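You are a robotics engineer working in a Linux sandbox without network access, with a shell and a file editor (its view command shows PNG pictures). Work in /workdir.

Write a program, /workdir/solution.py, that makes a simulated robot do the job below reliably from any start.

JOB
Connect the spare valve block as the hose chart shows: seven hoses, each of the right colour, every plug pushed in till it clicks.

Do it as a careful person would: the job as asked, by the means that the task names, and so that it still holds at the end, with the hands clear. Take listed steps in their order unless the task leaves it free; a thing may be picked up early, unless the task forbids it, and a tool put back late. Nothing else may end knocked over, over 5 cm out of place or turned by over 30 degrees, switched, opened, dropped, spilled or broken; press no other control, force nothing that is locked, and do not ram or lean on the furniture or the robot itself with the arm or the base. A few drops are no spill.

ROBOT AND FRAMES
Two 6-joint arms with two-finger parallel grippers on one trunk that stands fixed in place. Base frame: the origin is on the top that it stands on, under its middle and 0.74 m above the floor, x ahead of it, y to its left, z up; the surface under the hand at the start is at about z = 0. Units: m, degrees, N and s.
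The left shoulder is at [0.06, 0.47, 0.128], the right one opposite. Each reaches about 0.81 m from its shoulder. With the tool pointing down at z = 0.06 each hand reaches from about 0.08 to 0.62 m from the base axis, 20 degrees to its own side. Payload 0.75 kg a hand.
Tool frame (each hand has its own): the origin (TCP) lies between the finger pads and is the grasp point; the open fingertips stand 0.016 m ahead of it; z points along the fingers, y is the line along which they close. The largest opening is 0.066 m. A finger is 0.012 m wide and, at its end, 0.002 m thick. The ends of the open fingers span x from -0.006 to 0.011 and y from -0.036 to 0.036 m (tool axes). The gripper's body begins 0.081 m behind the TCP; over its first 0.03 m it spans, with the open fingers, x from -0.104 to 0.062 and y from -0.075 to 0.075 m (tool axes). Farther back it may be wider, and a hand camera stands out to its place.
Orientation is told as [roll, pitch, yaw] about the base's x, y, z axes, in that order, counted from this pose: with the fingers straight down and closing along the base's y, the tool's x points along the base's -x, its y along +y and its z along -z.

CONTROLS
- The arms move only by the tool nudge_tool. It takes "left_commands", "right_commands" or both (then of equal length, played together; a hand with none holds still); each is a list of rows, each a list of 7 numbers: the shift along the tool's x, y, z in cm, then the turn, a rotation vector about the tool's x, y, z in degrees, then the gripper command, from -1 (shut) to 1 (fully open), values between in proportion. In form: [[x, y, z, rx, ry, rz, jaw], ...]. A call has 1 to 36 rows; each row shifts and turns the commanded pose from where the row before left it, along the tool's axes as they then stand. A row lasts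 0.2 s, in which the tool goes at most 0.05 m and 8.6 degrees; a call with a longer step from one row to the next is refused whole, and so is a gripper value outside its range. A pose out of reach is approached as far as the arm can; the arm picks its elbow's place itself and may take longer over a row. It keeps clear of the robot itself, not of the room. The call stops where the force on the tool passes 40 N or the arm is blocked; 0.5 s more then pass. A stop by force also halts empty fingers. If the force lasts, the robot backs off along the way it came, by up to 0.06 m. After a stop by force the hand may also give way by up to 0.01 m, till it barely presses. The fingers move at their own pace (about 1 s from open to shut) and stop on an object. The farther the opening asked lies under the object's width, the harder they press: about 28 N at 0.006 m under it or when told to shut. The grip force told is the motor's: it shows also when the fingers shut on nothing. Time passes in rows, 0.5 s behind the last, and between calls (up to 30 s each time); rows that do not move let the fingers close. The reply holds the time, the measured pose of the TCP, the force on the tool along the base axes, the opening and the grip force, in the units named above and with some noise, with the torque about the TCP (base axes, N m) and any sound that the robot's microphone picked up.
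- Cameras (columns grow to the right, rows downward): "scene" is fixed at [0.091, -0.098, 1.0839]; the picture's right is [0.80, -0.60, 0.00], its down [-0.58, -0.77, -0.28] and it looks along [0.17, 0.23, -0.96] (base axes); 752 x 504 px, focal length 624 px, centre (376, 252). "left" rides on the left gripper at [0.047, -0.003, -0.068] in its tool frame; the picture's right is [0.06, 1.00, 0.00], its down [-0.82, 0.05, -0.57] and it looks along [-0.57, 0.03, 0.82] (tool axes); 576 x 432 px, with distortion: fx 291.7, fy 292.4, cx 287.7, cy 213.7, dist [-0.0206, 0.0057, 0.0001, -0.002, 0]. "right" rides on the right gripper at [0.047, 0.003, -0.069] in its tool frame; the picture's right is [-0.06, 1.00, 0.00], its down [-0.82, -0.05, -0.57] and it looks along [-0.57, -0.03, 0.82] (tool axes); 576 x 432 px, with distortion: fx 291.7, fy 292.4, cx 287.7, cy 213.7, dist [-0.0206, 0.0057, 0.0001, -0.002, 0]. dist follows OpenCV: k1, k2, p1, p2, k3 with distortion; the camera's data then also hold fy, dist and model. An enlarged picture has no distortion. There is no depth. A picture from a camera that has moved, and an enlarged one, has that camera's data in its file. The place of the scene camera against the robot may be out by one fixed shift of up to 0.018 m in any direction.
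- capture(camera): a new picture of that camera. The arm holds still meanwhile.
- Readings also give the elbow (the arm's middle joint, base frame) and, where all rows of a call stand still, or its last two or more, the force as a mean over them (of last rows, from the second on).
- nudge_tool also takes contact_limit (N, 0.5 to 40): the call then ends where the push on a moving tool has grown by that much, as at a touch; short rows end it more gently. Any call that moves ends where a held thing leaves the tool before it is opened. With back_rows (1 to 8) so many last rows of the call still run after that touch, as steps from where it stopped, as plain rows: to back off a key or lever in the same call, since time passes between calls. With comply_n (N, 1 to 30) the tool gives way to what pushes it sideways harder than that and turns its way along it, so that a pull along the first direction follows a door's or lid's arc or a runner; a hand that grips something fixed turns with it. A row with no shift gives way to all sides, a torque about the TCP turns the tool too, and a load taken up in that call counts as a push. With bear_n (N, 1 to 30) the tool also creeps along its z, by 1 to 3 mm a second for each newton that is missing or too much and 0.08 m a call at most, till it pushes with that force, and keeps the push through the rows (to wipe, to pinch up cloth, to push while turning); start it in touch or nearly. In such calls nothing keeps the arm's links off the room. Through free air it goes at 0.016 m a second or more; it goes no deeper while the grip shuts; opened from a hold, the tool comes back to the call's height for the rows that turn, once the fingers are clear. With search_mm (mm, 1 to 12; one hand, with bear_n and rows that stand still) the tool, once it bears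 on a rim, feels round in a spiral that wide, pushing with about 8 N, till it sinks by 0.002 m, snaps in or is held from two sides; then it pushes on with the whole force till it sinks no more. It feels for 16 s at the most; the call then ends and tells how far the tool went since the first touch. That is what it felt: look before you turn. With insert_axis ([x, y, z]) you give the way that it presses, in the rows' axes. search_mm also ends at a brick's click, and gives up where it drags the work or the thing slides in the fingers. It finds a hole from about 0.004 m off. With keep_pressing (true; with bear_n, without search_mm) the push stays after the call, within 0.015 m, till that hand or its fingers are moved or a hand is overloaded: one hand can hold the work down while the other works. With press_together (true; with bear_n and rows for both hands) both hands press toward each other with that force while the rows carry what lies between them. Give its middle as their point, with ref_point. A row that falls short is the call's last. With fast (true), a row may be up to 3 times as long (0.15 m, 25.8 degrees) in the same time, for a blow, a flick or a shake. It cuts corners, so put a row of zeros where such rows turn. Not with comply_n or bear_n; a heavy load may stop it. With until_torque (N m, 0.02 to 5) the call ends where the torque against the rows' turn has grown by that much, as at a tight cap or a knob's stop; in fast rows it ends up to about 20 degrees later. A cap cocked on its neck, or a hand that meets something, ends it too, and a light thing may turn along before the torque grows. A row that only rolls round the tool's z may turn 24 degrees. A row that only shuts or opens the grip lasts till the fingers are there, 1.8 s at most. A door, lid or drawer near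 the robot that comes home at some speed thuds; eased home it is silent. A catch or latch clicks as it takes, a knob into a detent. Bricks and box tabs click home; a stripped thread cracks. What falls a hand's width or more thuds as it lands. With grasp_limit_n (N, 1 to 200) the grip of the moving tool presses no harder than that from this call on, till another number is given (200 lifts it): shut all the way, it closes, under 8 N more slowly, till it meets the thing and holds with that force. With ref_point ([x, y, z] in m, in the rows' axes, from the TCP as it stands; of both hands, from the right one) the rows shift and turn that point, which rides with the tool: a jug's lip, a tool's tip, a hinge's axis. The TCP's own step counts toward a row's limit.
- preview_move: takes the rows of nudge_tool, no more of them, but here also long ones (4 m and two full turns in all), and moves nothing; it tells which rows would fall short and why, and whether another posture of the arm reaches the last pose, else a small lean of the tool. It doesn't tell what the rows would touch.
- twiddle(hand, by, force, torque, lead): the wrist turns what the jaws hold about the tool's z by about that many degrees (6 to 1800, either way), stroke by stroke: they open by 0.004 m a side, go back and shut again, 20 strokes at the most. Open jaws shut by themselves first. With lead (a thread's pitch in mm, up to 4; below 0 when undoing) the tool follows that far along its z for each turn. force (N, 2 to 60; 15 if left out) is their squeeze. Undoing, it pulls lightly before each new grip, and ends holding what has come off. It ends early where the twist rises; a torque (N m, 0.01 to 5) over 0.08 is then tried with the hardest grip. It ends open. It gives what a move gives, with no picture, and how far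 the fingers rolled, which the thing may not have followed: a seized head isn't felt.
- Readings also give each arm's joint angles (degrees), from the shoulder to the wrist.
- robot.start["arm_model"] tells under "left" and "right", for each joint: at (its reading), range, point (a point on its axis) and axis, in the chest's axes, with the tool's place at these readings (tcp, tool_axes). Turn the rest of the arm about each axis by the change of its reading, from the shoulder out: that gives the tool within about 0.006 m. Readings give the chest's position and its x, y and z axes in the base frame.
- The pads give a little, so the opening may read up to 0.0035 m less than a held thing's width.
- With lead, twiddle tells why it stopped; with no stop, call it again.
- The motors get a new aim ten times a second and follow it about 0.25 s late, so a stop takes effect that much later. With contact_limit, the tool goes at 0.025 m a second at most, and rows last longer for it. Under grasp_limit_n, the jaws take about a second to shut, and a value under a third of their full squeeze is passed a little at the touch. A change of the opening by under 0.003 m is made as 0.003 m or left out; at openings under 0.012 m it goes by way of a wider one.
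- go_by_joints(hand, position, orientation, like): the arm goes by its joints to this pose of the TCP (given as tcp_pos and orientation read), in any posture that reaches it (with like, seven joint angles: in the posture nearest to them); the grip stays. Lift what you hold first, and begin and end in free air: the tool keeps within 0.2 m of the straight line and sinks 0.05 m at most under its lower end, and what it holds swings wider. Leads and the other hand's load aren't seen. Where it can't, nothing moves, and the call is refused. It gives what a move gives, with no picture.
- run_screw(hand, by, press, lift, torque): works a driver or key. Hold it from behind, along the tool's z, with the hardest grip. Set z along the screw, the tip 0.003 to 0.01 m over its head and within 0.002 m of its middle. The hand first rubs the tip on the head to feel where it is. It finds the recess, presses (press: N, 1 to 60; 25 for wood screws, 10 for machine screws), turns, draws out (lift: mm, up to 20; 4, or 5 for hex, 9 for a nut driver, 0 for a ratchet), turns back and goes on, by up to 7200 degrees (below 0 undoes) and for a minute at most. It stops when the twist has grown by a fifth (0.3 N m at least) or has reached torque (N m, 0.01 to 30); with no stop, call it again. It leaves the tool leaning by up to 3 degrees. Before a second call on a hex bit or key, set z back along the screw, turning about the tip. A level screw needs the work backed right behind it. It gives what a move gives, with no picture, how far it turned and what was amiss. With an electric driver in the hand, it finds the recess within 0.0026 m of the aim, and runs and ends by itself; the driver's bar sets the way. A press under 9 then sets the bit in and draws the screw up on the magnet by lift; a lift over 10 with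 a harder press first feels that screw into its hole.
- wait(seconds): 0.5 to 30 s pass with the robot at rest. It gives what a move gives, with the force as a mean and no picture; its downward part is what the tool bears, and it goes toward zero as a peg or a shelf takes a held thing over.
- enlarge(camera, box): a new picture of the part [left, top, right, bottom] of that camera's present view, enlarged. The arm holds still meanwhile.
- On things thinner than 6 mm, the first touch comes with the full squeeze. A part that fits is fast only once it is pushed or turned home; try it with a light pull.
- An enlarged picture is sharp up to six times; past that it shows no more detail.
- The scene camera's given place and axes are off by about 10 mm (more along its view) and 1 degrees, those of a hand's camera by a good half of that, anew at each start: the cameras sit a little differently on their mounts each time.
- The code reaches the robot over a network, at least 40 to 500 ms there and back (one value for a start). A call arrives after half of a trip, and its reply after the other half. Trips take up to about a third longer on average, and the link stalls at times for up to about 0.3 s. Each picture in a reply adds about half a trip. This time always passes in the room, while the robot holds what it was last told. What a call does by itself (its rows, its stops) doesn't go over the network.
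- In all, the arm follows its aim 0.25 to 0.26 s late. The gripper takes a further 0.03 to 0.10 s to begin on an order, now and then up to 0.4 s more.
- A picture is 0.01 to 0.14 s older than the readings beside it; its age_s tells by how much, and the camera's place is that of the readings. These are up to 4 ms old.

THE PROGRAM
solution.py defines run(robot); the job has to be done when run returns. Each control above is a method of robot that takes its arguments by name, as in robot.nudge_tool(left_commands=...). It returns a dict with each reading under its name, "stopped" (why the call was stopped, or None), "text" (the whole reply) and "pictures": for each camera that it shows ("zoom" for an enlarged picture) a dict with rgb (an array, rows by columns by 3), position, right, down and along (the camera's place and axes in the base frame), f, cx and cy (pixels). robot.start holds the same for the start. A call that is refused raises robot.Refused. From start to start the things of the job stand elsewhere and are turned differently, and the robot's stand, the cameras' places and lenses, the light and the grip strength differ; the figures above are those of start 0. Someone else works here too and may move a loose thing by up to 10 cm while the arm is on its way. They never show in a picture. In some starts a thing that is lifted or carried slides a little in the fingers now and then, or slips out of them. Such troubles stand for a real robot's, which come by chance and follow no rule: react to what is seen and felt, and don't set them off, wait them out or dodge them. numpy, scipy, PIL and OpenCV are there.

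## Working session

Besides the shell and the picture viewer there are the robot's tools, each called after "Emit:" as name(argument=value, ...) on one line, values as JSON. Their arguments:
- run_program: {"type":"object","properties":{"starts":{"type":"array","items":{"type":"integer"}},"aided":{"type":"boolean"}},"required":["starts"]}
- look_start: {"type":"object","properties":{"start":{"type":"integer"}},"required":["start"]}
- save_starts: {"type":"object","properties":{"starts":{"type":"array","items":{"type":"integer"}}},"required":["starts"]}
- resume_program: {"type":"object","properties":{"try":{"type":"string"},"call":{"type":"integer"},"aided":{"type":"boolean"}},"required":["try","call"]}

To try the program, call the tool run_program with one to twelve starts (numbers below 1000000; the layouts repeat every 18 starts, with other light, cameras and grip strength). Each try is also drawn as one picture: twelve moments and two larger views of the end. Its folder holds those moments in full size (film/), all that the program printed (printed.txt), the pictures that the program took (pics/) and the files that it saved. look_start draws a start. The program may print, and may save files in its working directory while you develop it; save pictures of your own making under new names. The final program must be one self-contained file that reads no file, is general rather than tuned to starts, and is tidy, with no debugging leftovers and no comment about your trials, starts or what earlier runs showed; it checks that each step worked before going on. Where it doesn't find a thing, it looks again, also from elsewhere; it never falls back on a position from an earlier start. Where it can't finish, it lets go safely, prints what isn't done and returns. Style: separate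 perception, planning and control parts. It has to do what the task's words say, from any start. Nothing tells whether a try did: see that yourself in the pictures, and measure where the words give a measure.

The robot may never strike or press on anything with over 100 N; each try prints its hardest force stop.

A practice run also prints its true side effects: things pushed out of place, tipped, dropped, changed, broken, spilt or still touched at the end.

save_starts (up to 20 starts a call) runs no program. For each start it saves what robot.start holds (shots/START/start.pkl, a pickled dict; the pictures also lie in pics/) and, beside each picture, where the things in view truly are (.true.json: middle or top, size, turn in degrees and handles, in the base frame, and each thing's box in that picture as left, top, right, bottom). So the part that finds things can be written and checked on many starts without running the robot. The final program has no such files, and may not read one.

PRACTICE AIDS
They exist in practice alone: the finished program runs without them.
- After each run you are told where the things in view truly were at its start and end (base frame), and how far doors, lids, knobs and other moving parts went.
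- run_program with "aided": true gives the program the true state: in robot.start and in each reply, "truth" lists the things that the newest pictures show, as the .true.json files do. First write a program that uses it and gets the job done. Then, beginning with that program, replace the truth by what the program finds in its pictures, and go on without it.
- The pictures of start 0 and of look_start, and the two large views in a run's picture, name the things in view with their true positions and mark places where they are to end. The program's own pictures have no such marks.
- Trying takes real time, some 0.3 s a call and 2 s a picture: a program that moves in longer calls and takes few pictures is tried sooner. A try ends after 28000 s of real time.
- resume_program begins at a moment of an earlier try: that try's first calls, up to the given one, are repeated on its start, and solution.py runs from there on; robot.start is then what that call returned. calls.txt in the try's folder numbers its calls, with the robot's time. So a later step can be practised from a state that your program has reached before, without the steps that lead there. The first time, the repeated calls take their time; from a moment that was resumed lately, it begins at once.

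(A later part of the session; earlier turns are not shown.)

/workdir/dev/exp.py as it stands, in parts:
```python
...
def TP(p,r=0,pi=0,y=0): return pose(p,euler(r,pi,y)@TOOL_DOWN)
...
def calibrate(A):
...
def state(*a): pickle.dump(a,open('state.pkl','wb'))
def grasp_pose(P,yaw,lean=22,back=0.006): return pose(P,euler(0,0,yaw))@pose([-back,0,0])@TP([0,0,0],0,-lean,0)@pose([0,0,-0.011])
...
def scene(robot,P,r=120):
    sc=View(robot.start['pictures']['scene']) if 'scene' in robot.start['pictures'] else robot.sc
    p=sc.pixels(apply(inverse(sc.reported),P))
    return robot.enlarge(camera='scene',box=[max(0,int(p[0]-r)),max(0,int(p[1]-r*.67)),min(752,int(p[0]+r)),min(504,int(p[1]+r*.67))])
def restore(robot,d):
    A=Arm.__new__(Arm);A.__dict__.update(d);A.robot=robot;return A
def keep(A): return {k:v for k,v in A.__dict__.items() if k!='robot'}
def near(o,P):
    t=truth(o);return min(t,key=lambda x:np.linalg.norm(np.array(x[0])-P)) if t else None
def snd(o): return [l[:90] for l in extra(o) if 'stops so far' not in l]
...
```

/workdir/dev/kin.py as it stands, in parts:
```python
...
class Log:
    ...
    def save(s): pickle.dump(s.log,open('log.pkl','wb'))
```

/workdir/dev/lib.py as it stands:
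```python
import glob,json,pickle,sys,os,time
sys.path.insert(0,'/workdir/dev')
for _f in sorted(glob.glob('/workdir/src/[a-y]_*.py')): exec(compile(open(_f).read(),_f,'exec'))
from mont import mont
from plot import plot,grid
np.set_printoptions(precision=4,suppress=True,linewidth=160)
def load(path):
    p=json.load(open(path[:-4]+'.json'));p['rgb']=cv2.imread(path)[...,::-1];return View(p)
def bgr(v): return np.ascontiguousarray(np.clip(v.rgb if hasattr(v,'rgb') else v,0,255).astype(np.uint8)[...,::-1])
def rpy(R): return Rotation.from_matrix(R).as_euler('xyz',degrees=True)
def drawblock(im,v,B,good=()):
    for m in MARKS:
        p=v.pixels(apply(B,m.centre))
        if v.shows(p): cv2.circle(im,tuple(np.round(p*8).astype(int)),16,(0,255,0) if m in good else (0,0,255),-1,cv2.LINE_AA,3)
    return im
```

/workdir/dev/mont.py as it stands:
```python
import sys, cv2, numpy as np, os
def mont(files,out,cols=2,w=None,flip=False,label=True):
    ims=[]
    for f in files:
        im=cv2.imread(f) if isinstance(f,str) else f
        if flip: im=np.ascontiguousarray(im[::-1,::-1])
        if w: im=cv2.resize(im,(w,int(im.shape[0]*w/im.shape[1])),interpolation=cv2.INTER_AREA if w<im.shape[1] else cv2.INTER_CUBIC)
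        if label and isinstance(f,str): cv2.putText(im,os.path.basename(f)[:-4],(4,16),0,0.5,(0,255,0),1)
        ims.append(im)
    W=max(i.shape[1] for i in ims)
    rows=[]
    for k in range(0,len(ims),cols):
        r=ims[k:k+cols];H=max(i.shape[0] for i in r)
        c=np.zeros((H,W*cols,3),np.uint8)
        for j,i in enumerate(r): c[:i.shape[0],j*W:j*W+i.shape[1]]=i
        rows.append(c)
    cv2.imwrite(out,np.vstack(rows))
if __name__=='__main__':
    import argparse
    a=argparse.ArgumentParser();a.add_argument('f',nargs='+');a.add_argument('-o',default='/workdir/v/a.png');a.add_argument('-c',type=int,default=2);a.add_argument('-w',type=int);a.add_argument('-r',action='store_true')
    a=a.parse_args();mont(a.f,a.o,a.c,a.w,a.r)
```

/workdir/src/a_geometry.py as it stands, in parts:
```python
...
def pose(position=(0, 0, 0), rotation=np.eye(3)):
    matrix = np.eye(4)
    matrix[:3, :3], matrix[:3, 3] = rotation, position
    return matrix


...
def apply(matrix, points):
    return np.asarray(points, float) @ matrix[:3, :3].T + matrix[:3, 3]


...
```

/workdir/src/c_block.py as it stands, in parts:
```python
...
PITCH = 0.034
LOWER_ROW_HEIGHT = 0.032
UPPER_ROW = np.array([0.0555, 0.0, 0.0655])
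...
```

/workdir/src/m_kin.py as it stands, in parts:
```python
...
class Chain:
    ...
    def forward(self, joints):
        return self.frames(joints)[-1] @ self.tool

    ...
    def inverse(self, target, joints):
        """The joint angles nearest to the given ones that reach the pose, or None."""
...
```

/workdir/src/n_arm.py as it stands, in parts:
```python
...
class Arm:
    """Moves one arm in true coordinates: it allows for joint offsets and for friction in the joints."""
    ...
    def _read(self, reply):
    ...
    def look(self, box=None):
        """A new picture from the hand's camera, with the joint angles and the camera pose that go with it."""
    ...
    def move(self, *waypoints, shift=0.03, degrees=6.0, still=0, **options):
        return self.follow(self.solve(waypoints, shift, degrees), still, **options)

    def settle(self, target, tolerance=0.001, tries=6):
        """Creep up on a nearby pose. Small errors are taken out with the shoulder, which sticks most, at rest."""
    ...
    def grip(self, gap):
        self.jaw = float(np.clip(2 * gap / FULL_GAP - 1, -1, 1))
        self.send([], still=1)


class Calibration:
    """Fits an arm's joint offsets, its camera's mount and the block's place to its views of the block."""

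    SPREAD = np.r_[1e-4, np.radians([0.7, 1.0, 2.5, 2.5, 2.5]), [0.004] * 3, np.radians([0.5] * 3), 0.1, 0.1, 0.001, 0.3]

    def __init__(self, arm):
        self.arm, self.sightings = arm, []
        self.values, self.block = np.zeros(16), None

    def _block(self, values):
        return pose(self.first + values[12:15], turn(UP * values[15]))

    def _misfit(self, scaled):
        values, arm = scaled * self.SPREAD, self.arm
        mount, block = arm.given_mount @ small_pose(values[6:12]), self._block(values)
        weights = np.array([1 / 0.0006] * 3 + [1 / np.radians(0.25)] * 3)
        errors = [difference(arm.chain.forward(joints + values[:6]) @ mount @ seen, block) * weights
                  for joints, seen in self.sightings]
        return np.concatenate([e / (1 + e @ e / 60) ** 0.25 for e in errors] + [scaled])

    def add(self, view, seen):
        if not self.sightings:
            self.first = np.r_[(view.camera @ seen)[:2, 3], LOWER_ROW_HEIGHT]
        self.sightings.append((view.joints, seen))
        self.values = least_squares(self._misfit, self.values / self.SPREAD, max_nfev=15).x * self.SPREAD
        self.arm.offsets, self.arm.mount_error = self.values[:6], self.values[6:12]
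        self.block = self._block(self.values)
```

Emit:
resume_program(try="009_start14", call=35, aided=true)

```text
start 14: the program ran to its end; ended at 80 s after 27 calls; force stops 1, the hardest at 40 N; side effects: air pluga is still touched; picture: runs/017_start14/film.png
truly, at the start (base frame, m): blue air hose middle [0.524, 0.232, 0.004]; hose plug middle [0.383, 0.227, 0.007], turned -88.0 degrees; hose plug middle [0.665, 0.236, 0.007], turned -88.0 degrees; blue air hose middle [0.394, 0.265, 0.004]; hose plug middle [0.253, 0.266, 0.007], turned -90.0 degrees; hose plug middle [0.535, 0.265, 0.007], turned -90.0 degrees; blue air hose middle [0.356, 0.207, 0.004]; hose plug middle [0.215, 0.211, 0.007], turned -92.0 degrees; hose plug middle [0.497, 0.203, 0.007], turned -92.0 degrees; blue air hose middle [0.316, 0.142, 0.004]; hose plug middle [0.175, 0.135, 0.007], turned -87.0 degrees; hose plug middle [0.457, 0.149, 0.007], turned -87.0 degrees; black air hose middle [0.382, -0.176, 0.004]; hose plug middle [0.242, -0.167, 0.007], turned -94.0 degrees; hose plug middle [0.523, -0.186, 0.007], turned -94.0 degrees; black air hose middle [0.391, -0.245, 0.004]
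truly, at the end (base frame, m): blue air hose middle [0.524, 0.232, 0.004]; hose plug middle [0.383, 0.227, 0.007], turned -88.0 degrees; blue air hose middle [0.394, 0.265, 0.004]; hose plug middle [0.253, 0.266, 0.007], turned -90.0 degrees; blue air hose middle [0.356, 0.208, 0.004]; hose plug middle [0.215, 0.212, 0.007], turned -92.0 degrees; blue air hose middle [0.259, 0.085, 0.017]; hose plug middle [0.399, 0.087, 0.034], turned 88.0 degrees; hose plug middle [0.119, 0.075, 0.007], turned 96.0 degrees; black air hose middle [0.382, -0.176, 0.004]; hose plug middle [0.242, -0.167, 0.007], turned -94.0 degrees; hose plug middle [0.523, -0.186, 0.007], turned -94.0 degrees; black air hose middle [0.391, -0.245, 0.004]; hose plug middle [0.25, -0.246, 0.007], turned -90.0 degrees; hose plug middle [0.532, -0.245, 0.007], turned -90.0 degrees; red air hose middle [0.426, -0.277, 0.004]
 [366.4  89.4  42.7] [ -0.8 -22.1   0.5] F [-6.4  6.8 -0.3] gap 0.0144 []
in [377.5  88.6  45.1] [ -1.3 -21.6   0.9] F [-23.99, 16.91, 1.16] 0.0144 ([0.394, 0.087, 0.035], 91.0, 88) []
relax [377.5  88.3  45.1] [ -1.3 -21.6   1. ] F [-5.43, 6.58, -1.24] 0.0144 ([0.394, 0.087, 0.035], 91.0, 88) []
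back [358.9  88.5  40.7] [ -0.6 -21.6   1.1] F None 0.0214 ([0.394, 0.087, 0.035], 91.0, 88) []
closed [358.7  88.2  41.2] [ -0.7 -21.5   1.2] F [-2.69, 5.51, -5.51] 0.009 ([0.394, 0.087, 0.035], 91.0, 88) []
0 [359.6  88.4  41.9] [ -0.7 -21.7   1.1] F [0.09, -1.26, -3.23] 0.009 ([0.394, 0.087, 0.035], 91.0, 88) []
1 [361.7  89.6  42.1] [ -0.6 -21.8   1.1] F [-3.06, 1.59, -3.11] 0.009 ([0.394, 0.087, 0.035], 91.0, 88) []
2 [362.2  88.8  43.1] [ -0.9 -21.9   1.4] F [-5.92, 5.7, -3.95] 0.009 ([0.394, 0.087, 0.035], 90.0, 88) []
3 [362.3  88.7  43.2] [ -0.9 -21.9   1.5] F [-7.88, 6.02, -3.7] 0.0093 ([0.394, 0.087, 0.035], 90.0, 88) []
4 [362.5  88.7  43.3] [ -0.9 -21.9   1.5] F [-7.2, 1.12, -1.48] 0.0093 ([0.394, 0.087, 0.035], 90.0, 88) []
5 [362.5  88.7  43.2] [ -0.9 -21.9   1.5] F [-9.59, 1.41, 0.39] 0.0093 ([0.394, 0.087, 0.035], 90.0, 88) []
6 [362.6  88.7  43.2] [ -0.9 -21.9   1.5] F [-13.59, 4.39, 0.81] 0.0093 ([0.394, 0.087, 0.035], 90.0, 88) []
7 [362.7  88.8  43.1] [ -0.9 -21.9   1.5] F [-14.86, 4.6, 2.22] 0.0093 ([0.394, 0.087, 0.035], 90.0, 88) []
8 [362.8  89.1  42.7] [ -0.9 -21.8   1.5] F [-16.36, 2.99, 2.22] 0.0096 ([0.394, 0.087, 0.034], 90.0, 89) []
9 [363.3  89.7  40.9] [ -0.7 -21.7   1.5] F [-19.58, 7.02, 1.19] 0.0096 ([0.394, 0.087, 0.034], 89.0, 91) []
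10 [363.5  89.6  40.5] [ -0.7 -21.6   1.4] F [-23.5, 11.99, -0.32] 0.0096 ([0.394, 0.087, 0.033], 89.0, 92) []
11 [363.8  89.5  40.5] [ -0.7 -21.6   1.4] F [-22.92, 6.83, 0.16] 0.0096 ([0.394, 0.087, 0.034], 89.0, 92) []
12 [364.   89.3  40.7] [ -0.7 -21.6   1.3] F [-24.07, 6.73, -0.9] 0.0096 ([0.395, 0.087, 0.034], 89.0, 91) []
13 [364.3  89.1  41. ] [ -1.  -21.7   1.9] F [-25.32, 8.11, -1.25] 0.0096 ([0.395, 0.087, 0.034], 90.0, 91) []
14 [367.5  89.8  42.5] [ -1.2 -21.9   2.5] F [-29.13, 13.85, -3.88] 0.0099 ([0.398, 0.088, 0.034], 88.0, 89) ['heard: snap']
hard [368.   89.1  41.9] [ -1.4 -21.7   3.3] F None 0.0096 ([0.399, 0.087, 0.034], 88.0, 89) ['stopped in row 5 (left hand): the force on the tool passed its limit at 40 N (the readings']
```

```bash
cd /workdir; head -12 runs/017*/printed.txt | cut -c1-150; python dev/mont.py $(ls runs/017*/pics/*zoom.png | tail -3) -c 3 -w 600
```

```text
 [366.4  89.4  42.7] [ -0.8 -22.1   0.5] F [-6.4  6.8 -0.3] gap 0.0144 []
in [377.5  88.6  45.1] [ -1.3 -21.6   0.9] F [-23.99, 16.91, 1.16] 0.0144 ([0.394, 0.087, 0.035], 91.0, 88) []
relax [377.5  88.3  45.1] [ -1.3 -21.6   1. ] F [-5.43, 6.58, -1.24] 0.0144 ([0.394, 0.087, 0.035], 91.0, 88) []
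back [358.9  88.5  40.7] [ -0.6 -21.6   1.1] F None 0.0214 ([0.394, 0.087, 0.035], 91.0, 88) []
closed [358.7  88.2  41.2] [ -0.7 -21.5   1.2] F [-2.69, 5.51, -5.51] 0.009 ([0.394, 0.087, 0.035], 91.0, 88) []
0 [359.6  88.4  41.9] [ -0.7 -21.7   1.1] F [0.09, -1.26, -3.23] 0.009 ([0.394, 0.087, 0.035], 91.0, 88) []
1 [361.7  89.6  42.1] [ -0.6 -21.8   1.1] F [-3.06, 1.59, -3.11] 0.009 ([0.394, 0.087, 0.035], 91.0, 88) []
2 [362.2  88.8  43.1] [ -0.9 -21.9   1.4] F [-5.92, 5.7, -3.95] 0.009 ([0.394, 0.087, 0.035], 90.0, 88) []
3 [362.3  88.7  43.2] [ -0.9 -21.9   1.5] F [-7.88, 6.02, -3.7] 0.0093 ([0.394, 0.087, 0.035], 90.0, 88) []
4 [362.5  88.7  43.3] [ -0.9 -21.9   1.5] F [-7.2, 1.12, -1.48] 0.0093 ([0.394, 0.087, 0.035], 90.0, 88) []
5 [362.5  88.7  43.2] [ -0.9 -21.9   1.5] F [-9.59, 1.41, 0.39] 0.0093 ([0.394, 0.087, 0.035], 90.0, 88) []
6 [362.6  88.7  43.2] [ -0.9 -21.9   1.5] F [-13.59, 4.39, 0.81] 0.0093 ([0.394, 0.087, 0.035], 90.0, 88) []
```

View /workdir/v/a.png

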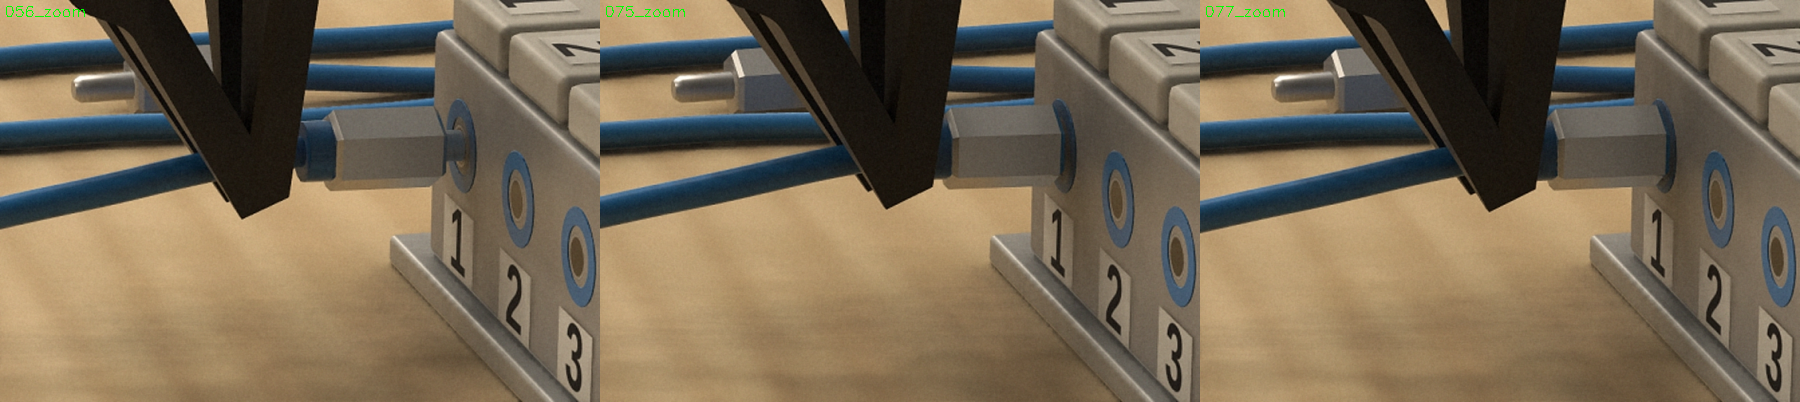

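```bash
cd /workdir; tail -5 runs/017*/calls.txt; cat > solution.py <<'E'
import sys;sys.path.insert(0,'/workdir/dev')
from exp import *
def run(robot):
    robot=Log(robot)
    try: main(robot)
    finally: robot.save()
K=np.array([200,250,300,100,250,10.])
def rel(L,P):
    t=near(L.reply,P);T=L.tool
    return t,(apply(inverse(T),t[0])*1000).round(1)
def ln(L,tag,P):
    T=L.tool;print(tag,(T[:3,3]*1000).round(1),rpy(T[:3,:3]@TOOL_DOWN).round(1),'F',L.force,L.gap,*rel(L,P),snd(L.reply))
def main(robot):
    d,B,robot.sc=pickle.load(open('/workdir/runs/009_start14/state.pkl','rb'));L=restore(robot,d)
    L.jaw=-0.7;L._read(robot.wait(seconds=0.5));L.aim=L.chain.forward(L.joints)
    L.grip(0.022)
    T=pose([-0.01,0,0.08])@L.tool;L.move(T,shift=0.01)
    P=np.array([0.119,0.075,0.007])
    G=grasp_pose(P,-174,back=0.004)
    L.jaw=0.0
    L.move(TP([0.25,0.1,0.13],0,-10,-90),pose([0,0,0.08])@G,still=2);ln(L,'above',P);L.look();scene(robot,P,200)
    L.move(pose([0,0,0.02])@G,shift=0.02);L.move(G,shift=0.005,still=1);L.settle(G,0.0015,3);ln(L,'at',P)
    L.grip(0);ln(L,'held',P);L.look([208,110,368,270])
    state(keep(L),B,robot.sc)
    H=B@pose(PORTS['C'])@grasp_pose([-0.02-0.035,0,0],0,back=0.004)
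    c=np.array([0.25,0.0,0])
    for p,yaw in [([0.135,0.07,0.06],-165),([0.17,0.02,0.09],-130),([0.23,-0.02,0.11],-90),([0.31,-0.02,0.11],-45),([0.37,0.0,0.11],-15)]:
        T=grasp_pose(p,yaw,back=0.004)
        L.move(T,still=1);scene(robot,[0.3,0.05,0.07],150);ln(L,yaw,p)
    L.move(H,still=1);scene(robot,[0.3,0.05,0.07],150);ln(L,'C',H[:3,3]);L.look([208,110,368,270]);L.look()
    state(keep(L),B,robot.sc)
E
```

```text
58 77.6 s nudge_tool
59 78.8 s nudge_tool
60 78.8 s enlarge
61 80.3 s nudge_tool
62 80.3 s enlarge
```

Emit:
resume_program(try="017_start14", call=62, aided=true)

```text
start 14: the program ran to its end; ended at 110 s after 25 calls; force stops 1, the hardest at 40 N; side effects: air plugb is still touched; picture: runs/018_start14/film.png
truly, at the start (base frame, m): blue air hose middle [0.524, 0.232, 0.004]; hose plug middle [0.383, 0.227, 0.007], turned -88.0 degrees; hose plug middle [0.665, 0.236, 0.007], turned -88.0 degrees; blue air hose middle [0.394, 0.265, 0.004]; hose plug middle [0.253, 0.266, 0.007], turned -90.0 degrees; hose plug middle [0.535, 0.265, 0.007], turned -90.0 degrees; blue air hose middle [0.356, 0.207, 0.004]; hose plug middle [0.215, 0.211, 0.007], turned -92.0 degrees; hose plug middle [0.497, 0.203, 0.007], turned -92.0 degrees; blue air hose middle [0.316, 0.142, 0.004]; hose plug middle [0.175, 0.135, 0.007], turned -87.0 degrees; hose plug middle [0.457, 0.149, 0.007], turned -87.0 degrees; black air hose middle [0.382, -0.176, 0.004]; hose plug middle [0.242, -0.167, 0.007], turned -94.0 degrees; hose plug middle [0.523, -0.186, 0.007], turned -94.0 degrees; black air hose middle [0.391, -0.245, 0.004]
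truly, at the end (base frame, m): blue air hose middle [0.524, 0.232, 0.004]; hose plug middle [0.383, 0.227, 0.007], turned -88.0 degrees; blue air hose middle [0.394, 0.265, 0.004]; hose plug middle [0.253, 0.266, 0.007], turned -90.0 degrees; hose plug middle [0.535, 0.265, 0.007], turned -90.0 degrees; blue air hose middle [0.356, 0.208, 0.004]; hose plug middle [0.215, 0.212, 0.007], turned -92.0 degrees; hose plug middle [0.497, 0.203, 0.007], turned -92.0 degrees; blue air hose middle [0.33, 0.052, 0.061]; hose plug middle [0.399, 0.087, 0.034], turned 88.0 degrees; hose plug middle [0.408, 0.02, 0.097], turned -90.0 degrees; black air hose middle [0.382, -0.176, 0.004]; hose plug middle [0.242, -0.167, 0.007], turned -94.0 degrees; hose plug middle [0.523, -0.186, 0.007], turned -94.0 degrees; black air hose middle [0.391, -0.245, 0.004]; hose plug middle [0.25, -0.246, 0.007], turned -90.0 degrees
above [127.5  78.9  96.8] [  -0.2  -21.6 -174.3] F [-4.8 12.2 -3.1] 0.0336 ([0.119, 0.075, 0.007], 96.0, 90) [24.9  3.3 86.7] []
at [126.8  76.   17.7] [   0.5  -22.1 -173.8] F [ 3.6 -5.4  2. ] 0.0336 ([0.119, 0.075, 0.007], 96.0, 90) [-3.2 -0.  12.9] []
held [126.6  77.5  16.9] [   0.3  -22.1 -173.6] F [ 2.9 -3.7  3.9] 0.0144 ([0.119, 0.076, 0.007], 96.0, 90) [-3.4  0.6 12.1] []
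-165 [141.9  75.5  69.2] [  -0.5  -21.4 -165.3] F [-2.7  0.3 -8.6] 0.0144 ([0.135, 0.073, 0.059], 104.0, 89) [-3.1  0.8 12.1] []
-130 [174.2  28.5  99.5] [   0.2  -21.4 -130.2] F [ 0.3 -0.4 -6.4] 0.0144 ([0.17, 0.02, 0.089], 140.0, 89) [-4.7  2.2 13.1] []
-90 [229.4 -10.3 119.4] [  0.4 -21.9 -90.4] F [-4.3 10.7  0.5] 0.0144 ([0.232, -0.022, 0.109], 179.0, 90) [-7.   2.5 14. ] []
-45 [303.5 -11.5 118.7] [  0.4 -21.9 -45.3] F [-7.3 15.3 -4.1] 0.0144 ([0.314, -0.02, 0.109], -136.0, 90) [-8.9  1.4 14.1] []
-15 [360.8   3.7 118.7] [  0.6 -22.1 -15.4] F [-9.3 18.3 -3.9] 0.0144 ([0.374, -0.001, 0.109], -106.0, 90) [-9.3 -1.2 14.3] []
C [394.6  21.3 106.7] [  0.6 -21.9  -0. ] F [-11.1  18.2  -3. ] 0.0144 ([0.408, 0.02, 0.097], -90.0, 90) [-8.8 -1.5 14. ] []
```

```bash
cd /workdir; ls runs/018*/pics/*.png | tail -12; python dev/mont.py $(ls runs/018*/pics/*.png | tail -11) -c 3 -w 600
```

```text
runs/018_start14/pics/078_zoom.png
runs/018_start14/pics/085_left.png
runs/018_start14/pics/086_zoom.png
runs/018_start14/pics/092_zoom.png
runs/018_start14/pics/094_zoom.png
runs/018_start14/pics/096_zoom.png
runs/018_start14/pics/099_zoom.png
runs/018_start14/pics/101_zoom.png
runs/018_start14/pics/103_zoom.png
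runs/018_start14/pics/106_zoom.png
runs/018_start14/pics/107_zoom.png
runs/018_start14/pics/108_left.png
```

View /workdir/v/a.png

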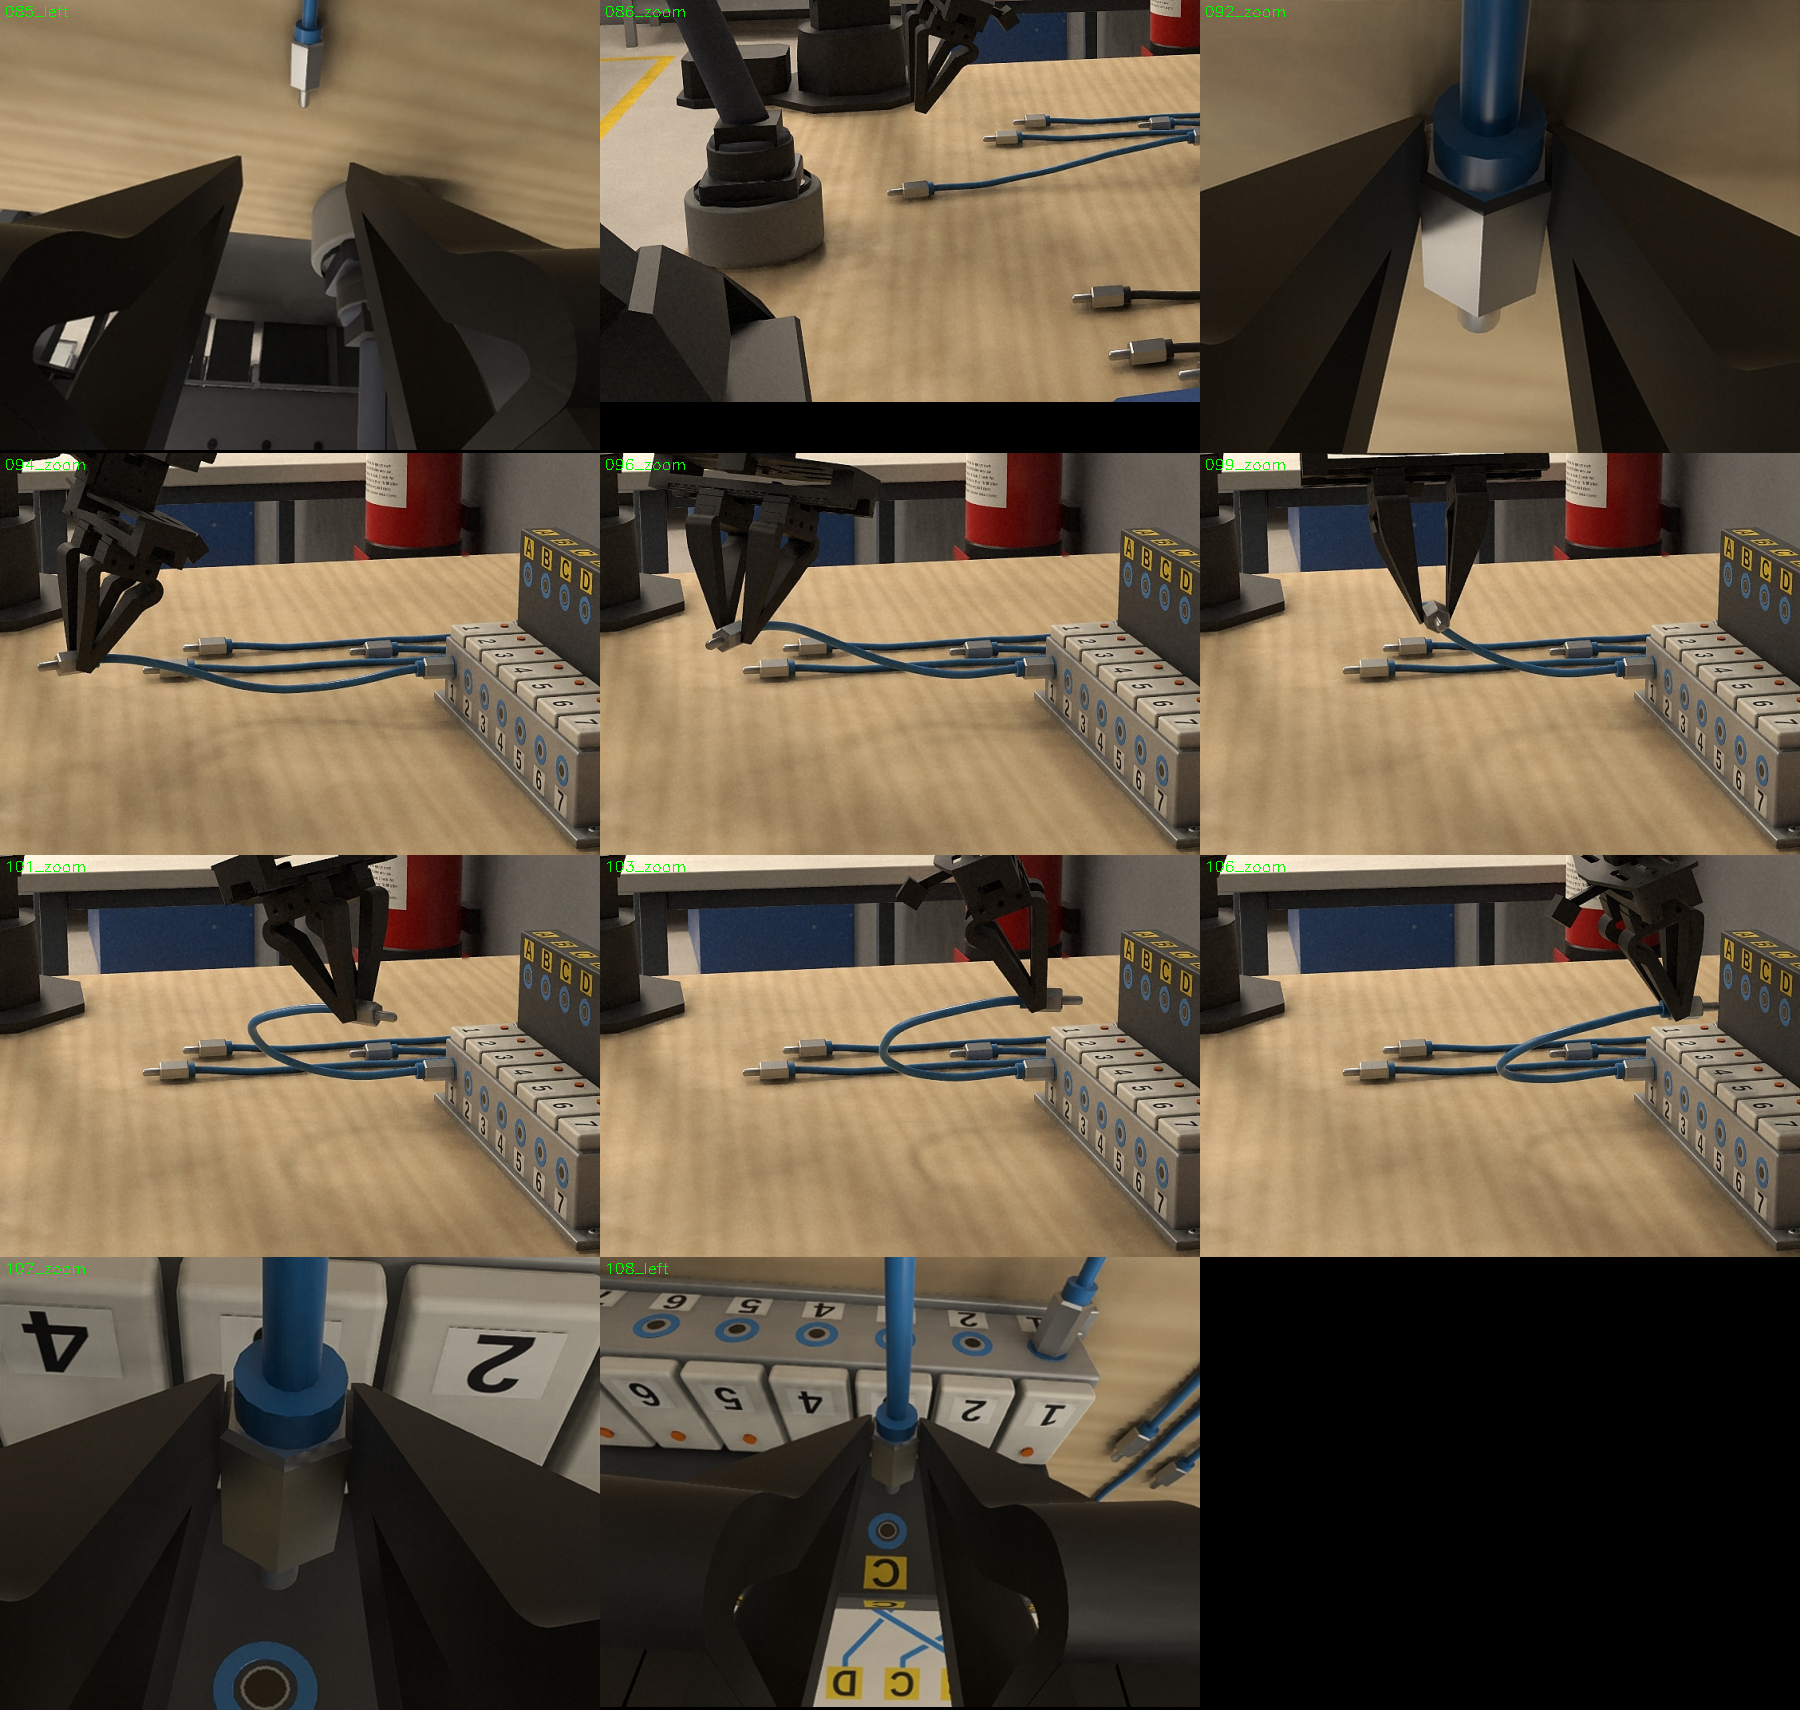

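```bash
cd /workdir; sed -i 's/^LOWER_ROW_HEIGHT = 0.032/LOWER_ROW_HEIGHT = 0.034/' src/c_block.py; sed -i 's/\[0.004\] \* 3, np.radians(\[0.5\] \* 3)/[0.007] * 3, np.radians([0.7] * 3)/' src/n_arm.py
cat > solution.py <<'E'
import sys;sys.path.insert(0,'/workdir/dev')
from exp import *
def pack(v):
    d=dict(v.__dict__);d['rgb']=v.rgb.astype(np.uint8);return d
def run(robot):
    robot=Log(robot);out={}
    try: main(robot,out)
    finally: robot.save();pickle.dump(out,open('data.pkl','wb'))
def main(robot,out):
    L,R=Arm(robot,'left'),Arm(robot,'right')
    def park(A): A.move(TP([0.2,0.42*A.sign,0.3],0,0,-20*A.sign),shift=0.045,degrees=8)
    park(R)
    for A in (L,R):
        s=A.sign;views=[];look=A.look
        def rec(box=None):
            v=look(box);views.append(v);return v
        A.look=rec
        c=calibrate(A);n=len(views)
        A.move(TP([0.27,0.10*s,0.2],0,0,0))
        if s>0:
            A.move(c.block@TP([0.0,0.02,0.27],0,-10,0),still=2);A.look()
        for p,e in [([0.24,0.14*s,0.20],[0,8,0]),([0.24,0.32*s,0.20],[0,8,0]),([0.45,0.28*s,0.20],[0,5,0])]:
            A.move(TP(p,*e),shift=0.045,still=2);A.look()
        out[A.side]=dict(views=[pack(v) for v in views],n=n,block=c.block,values=c.values,sightings=c.sightings,arm={k:v for k,v in keep(A).items() if k not in('look','chain','reply')})
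        park(A)
E
```

```text
(no output)
```

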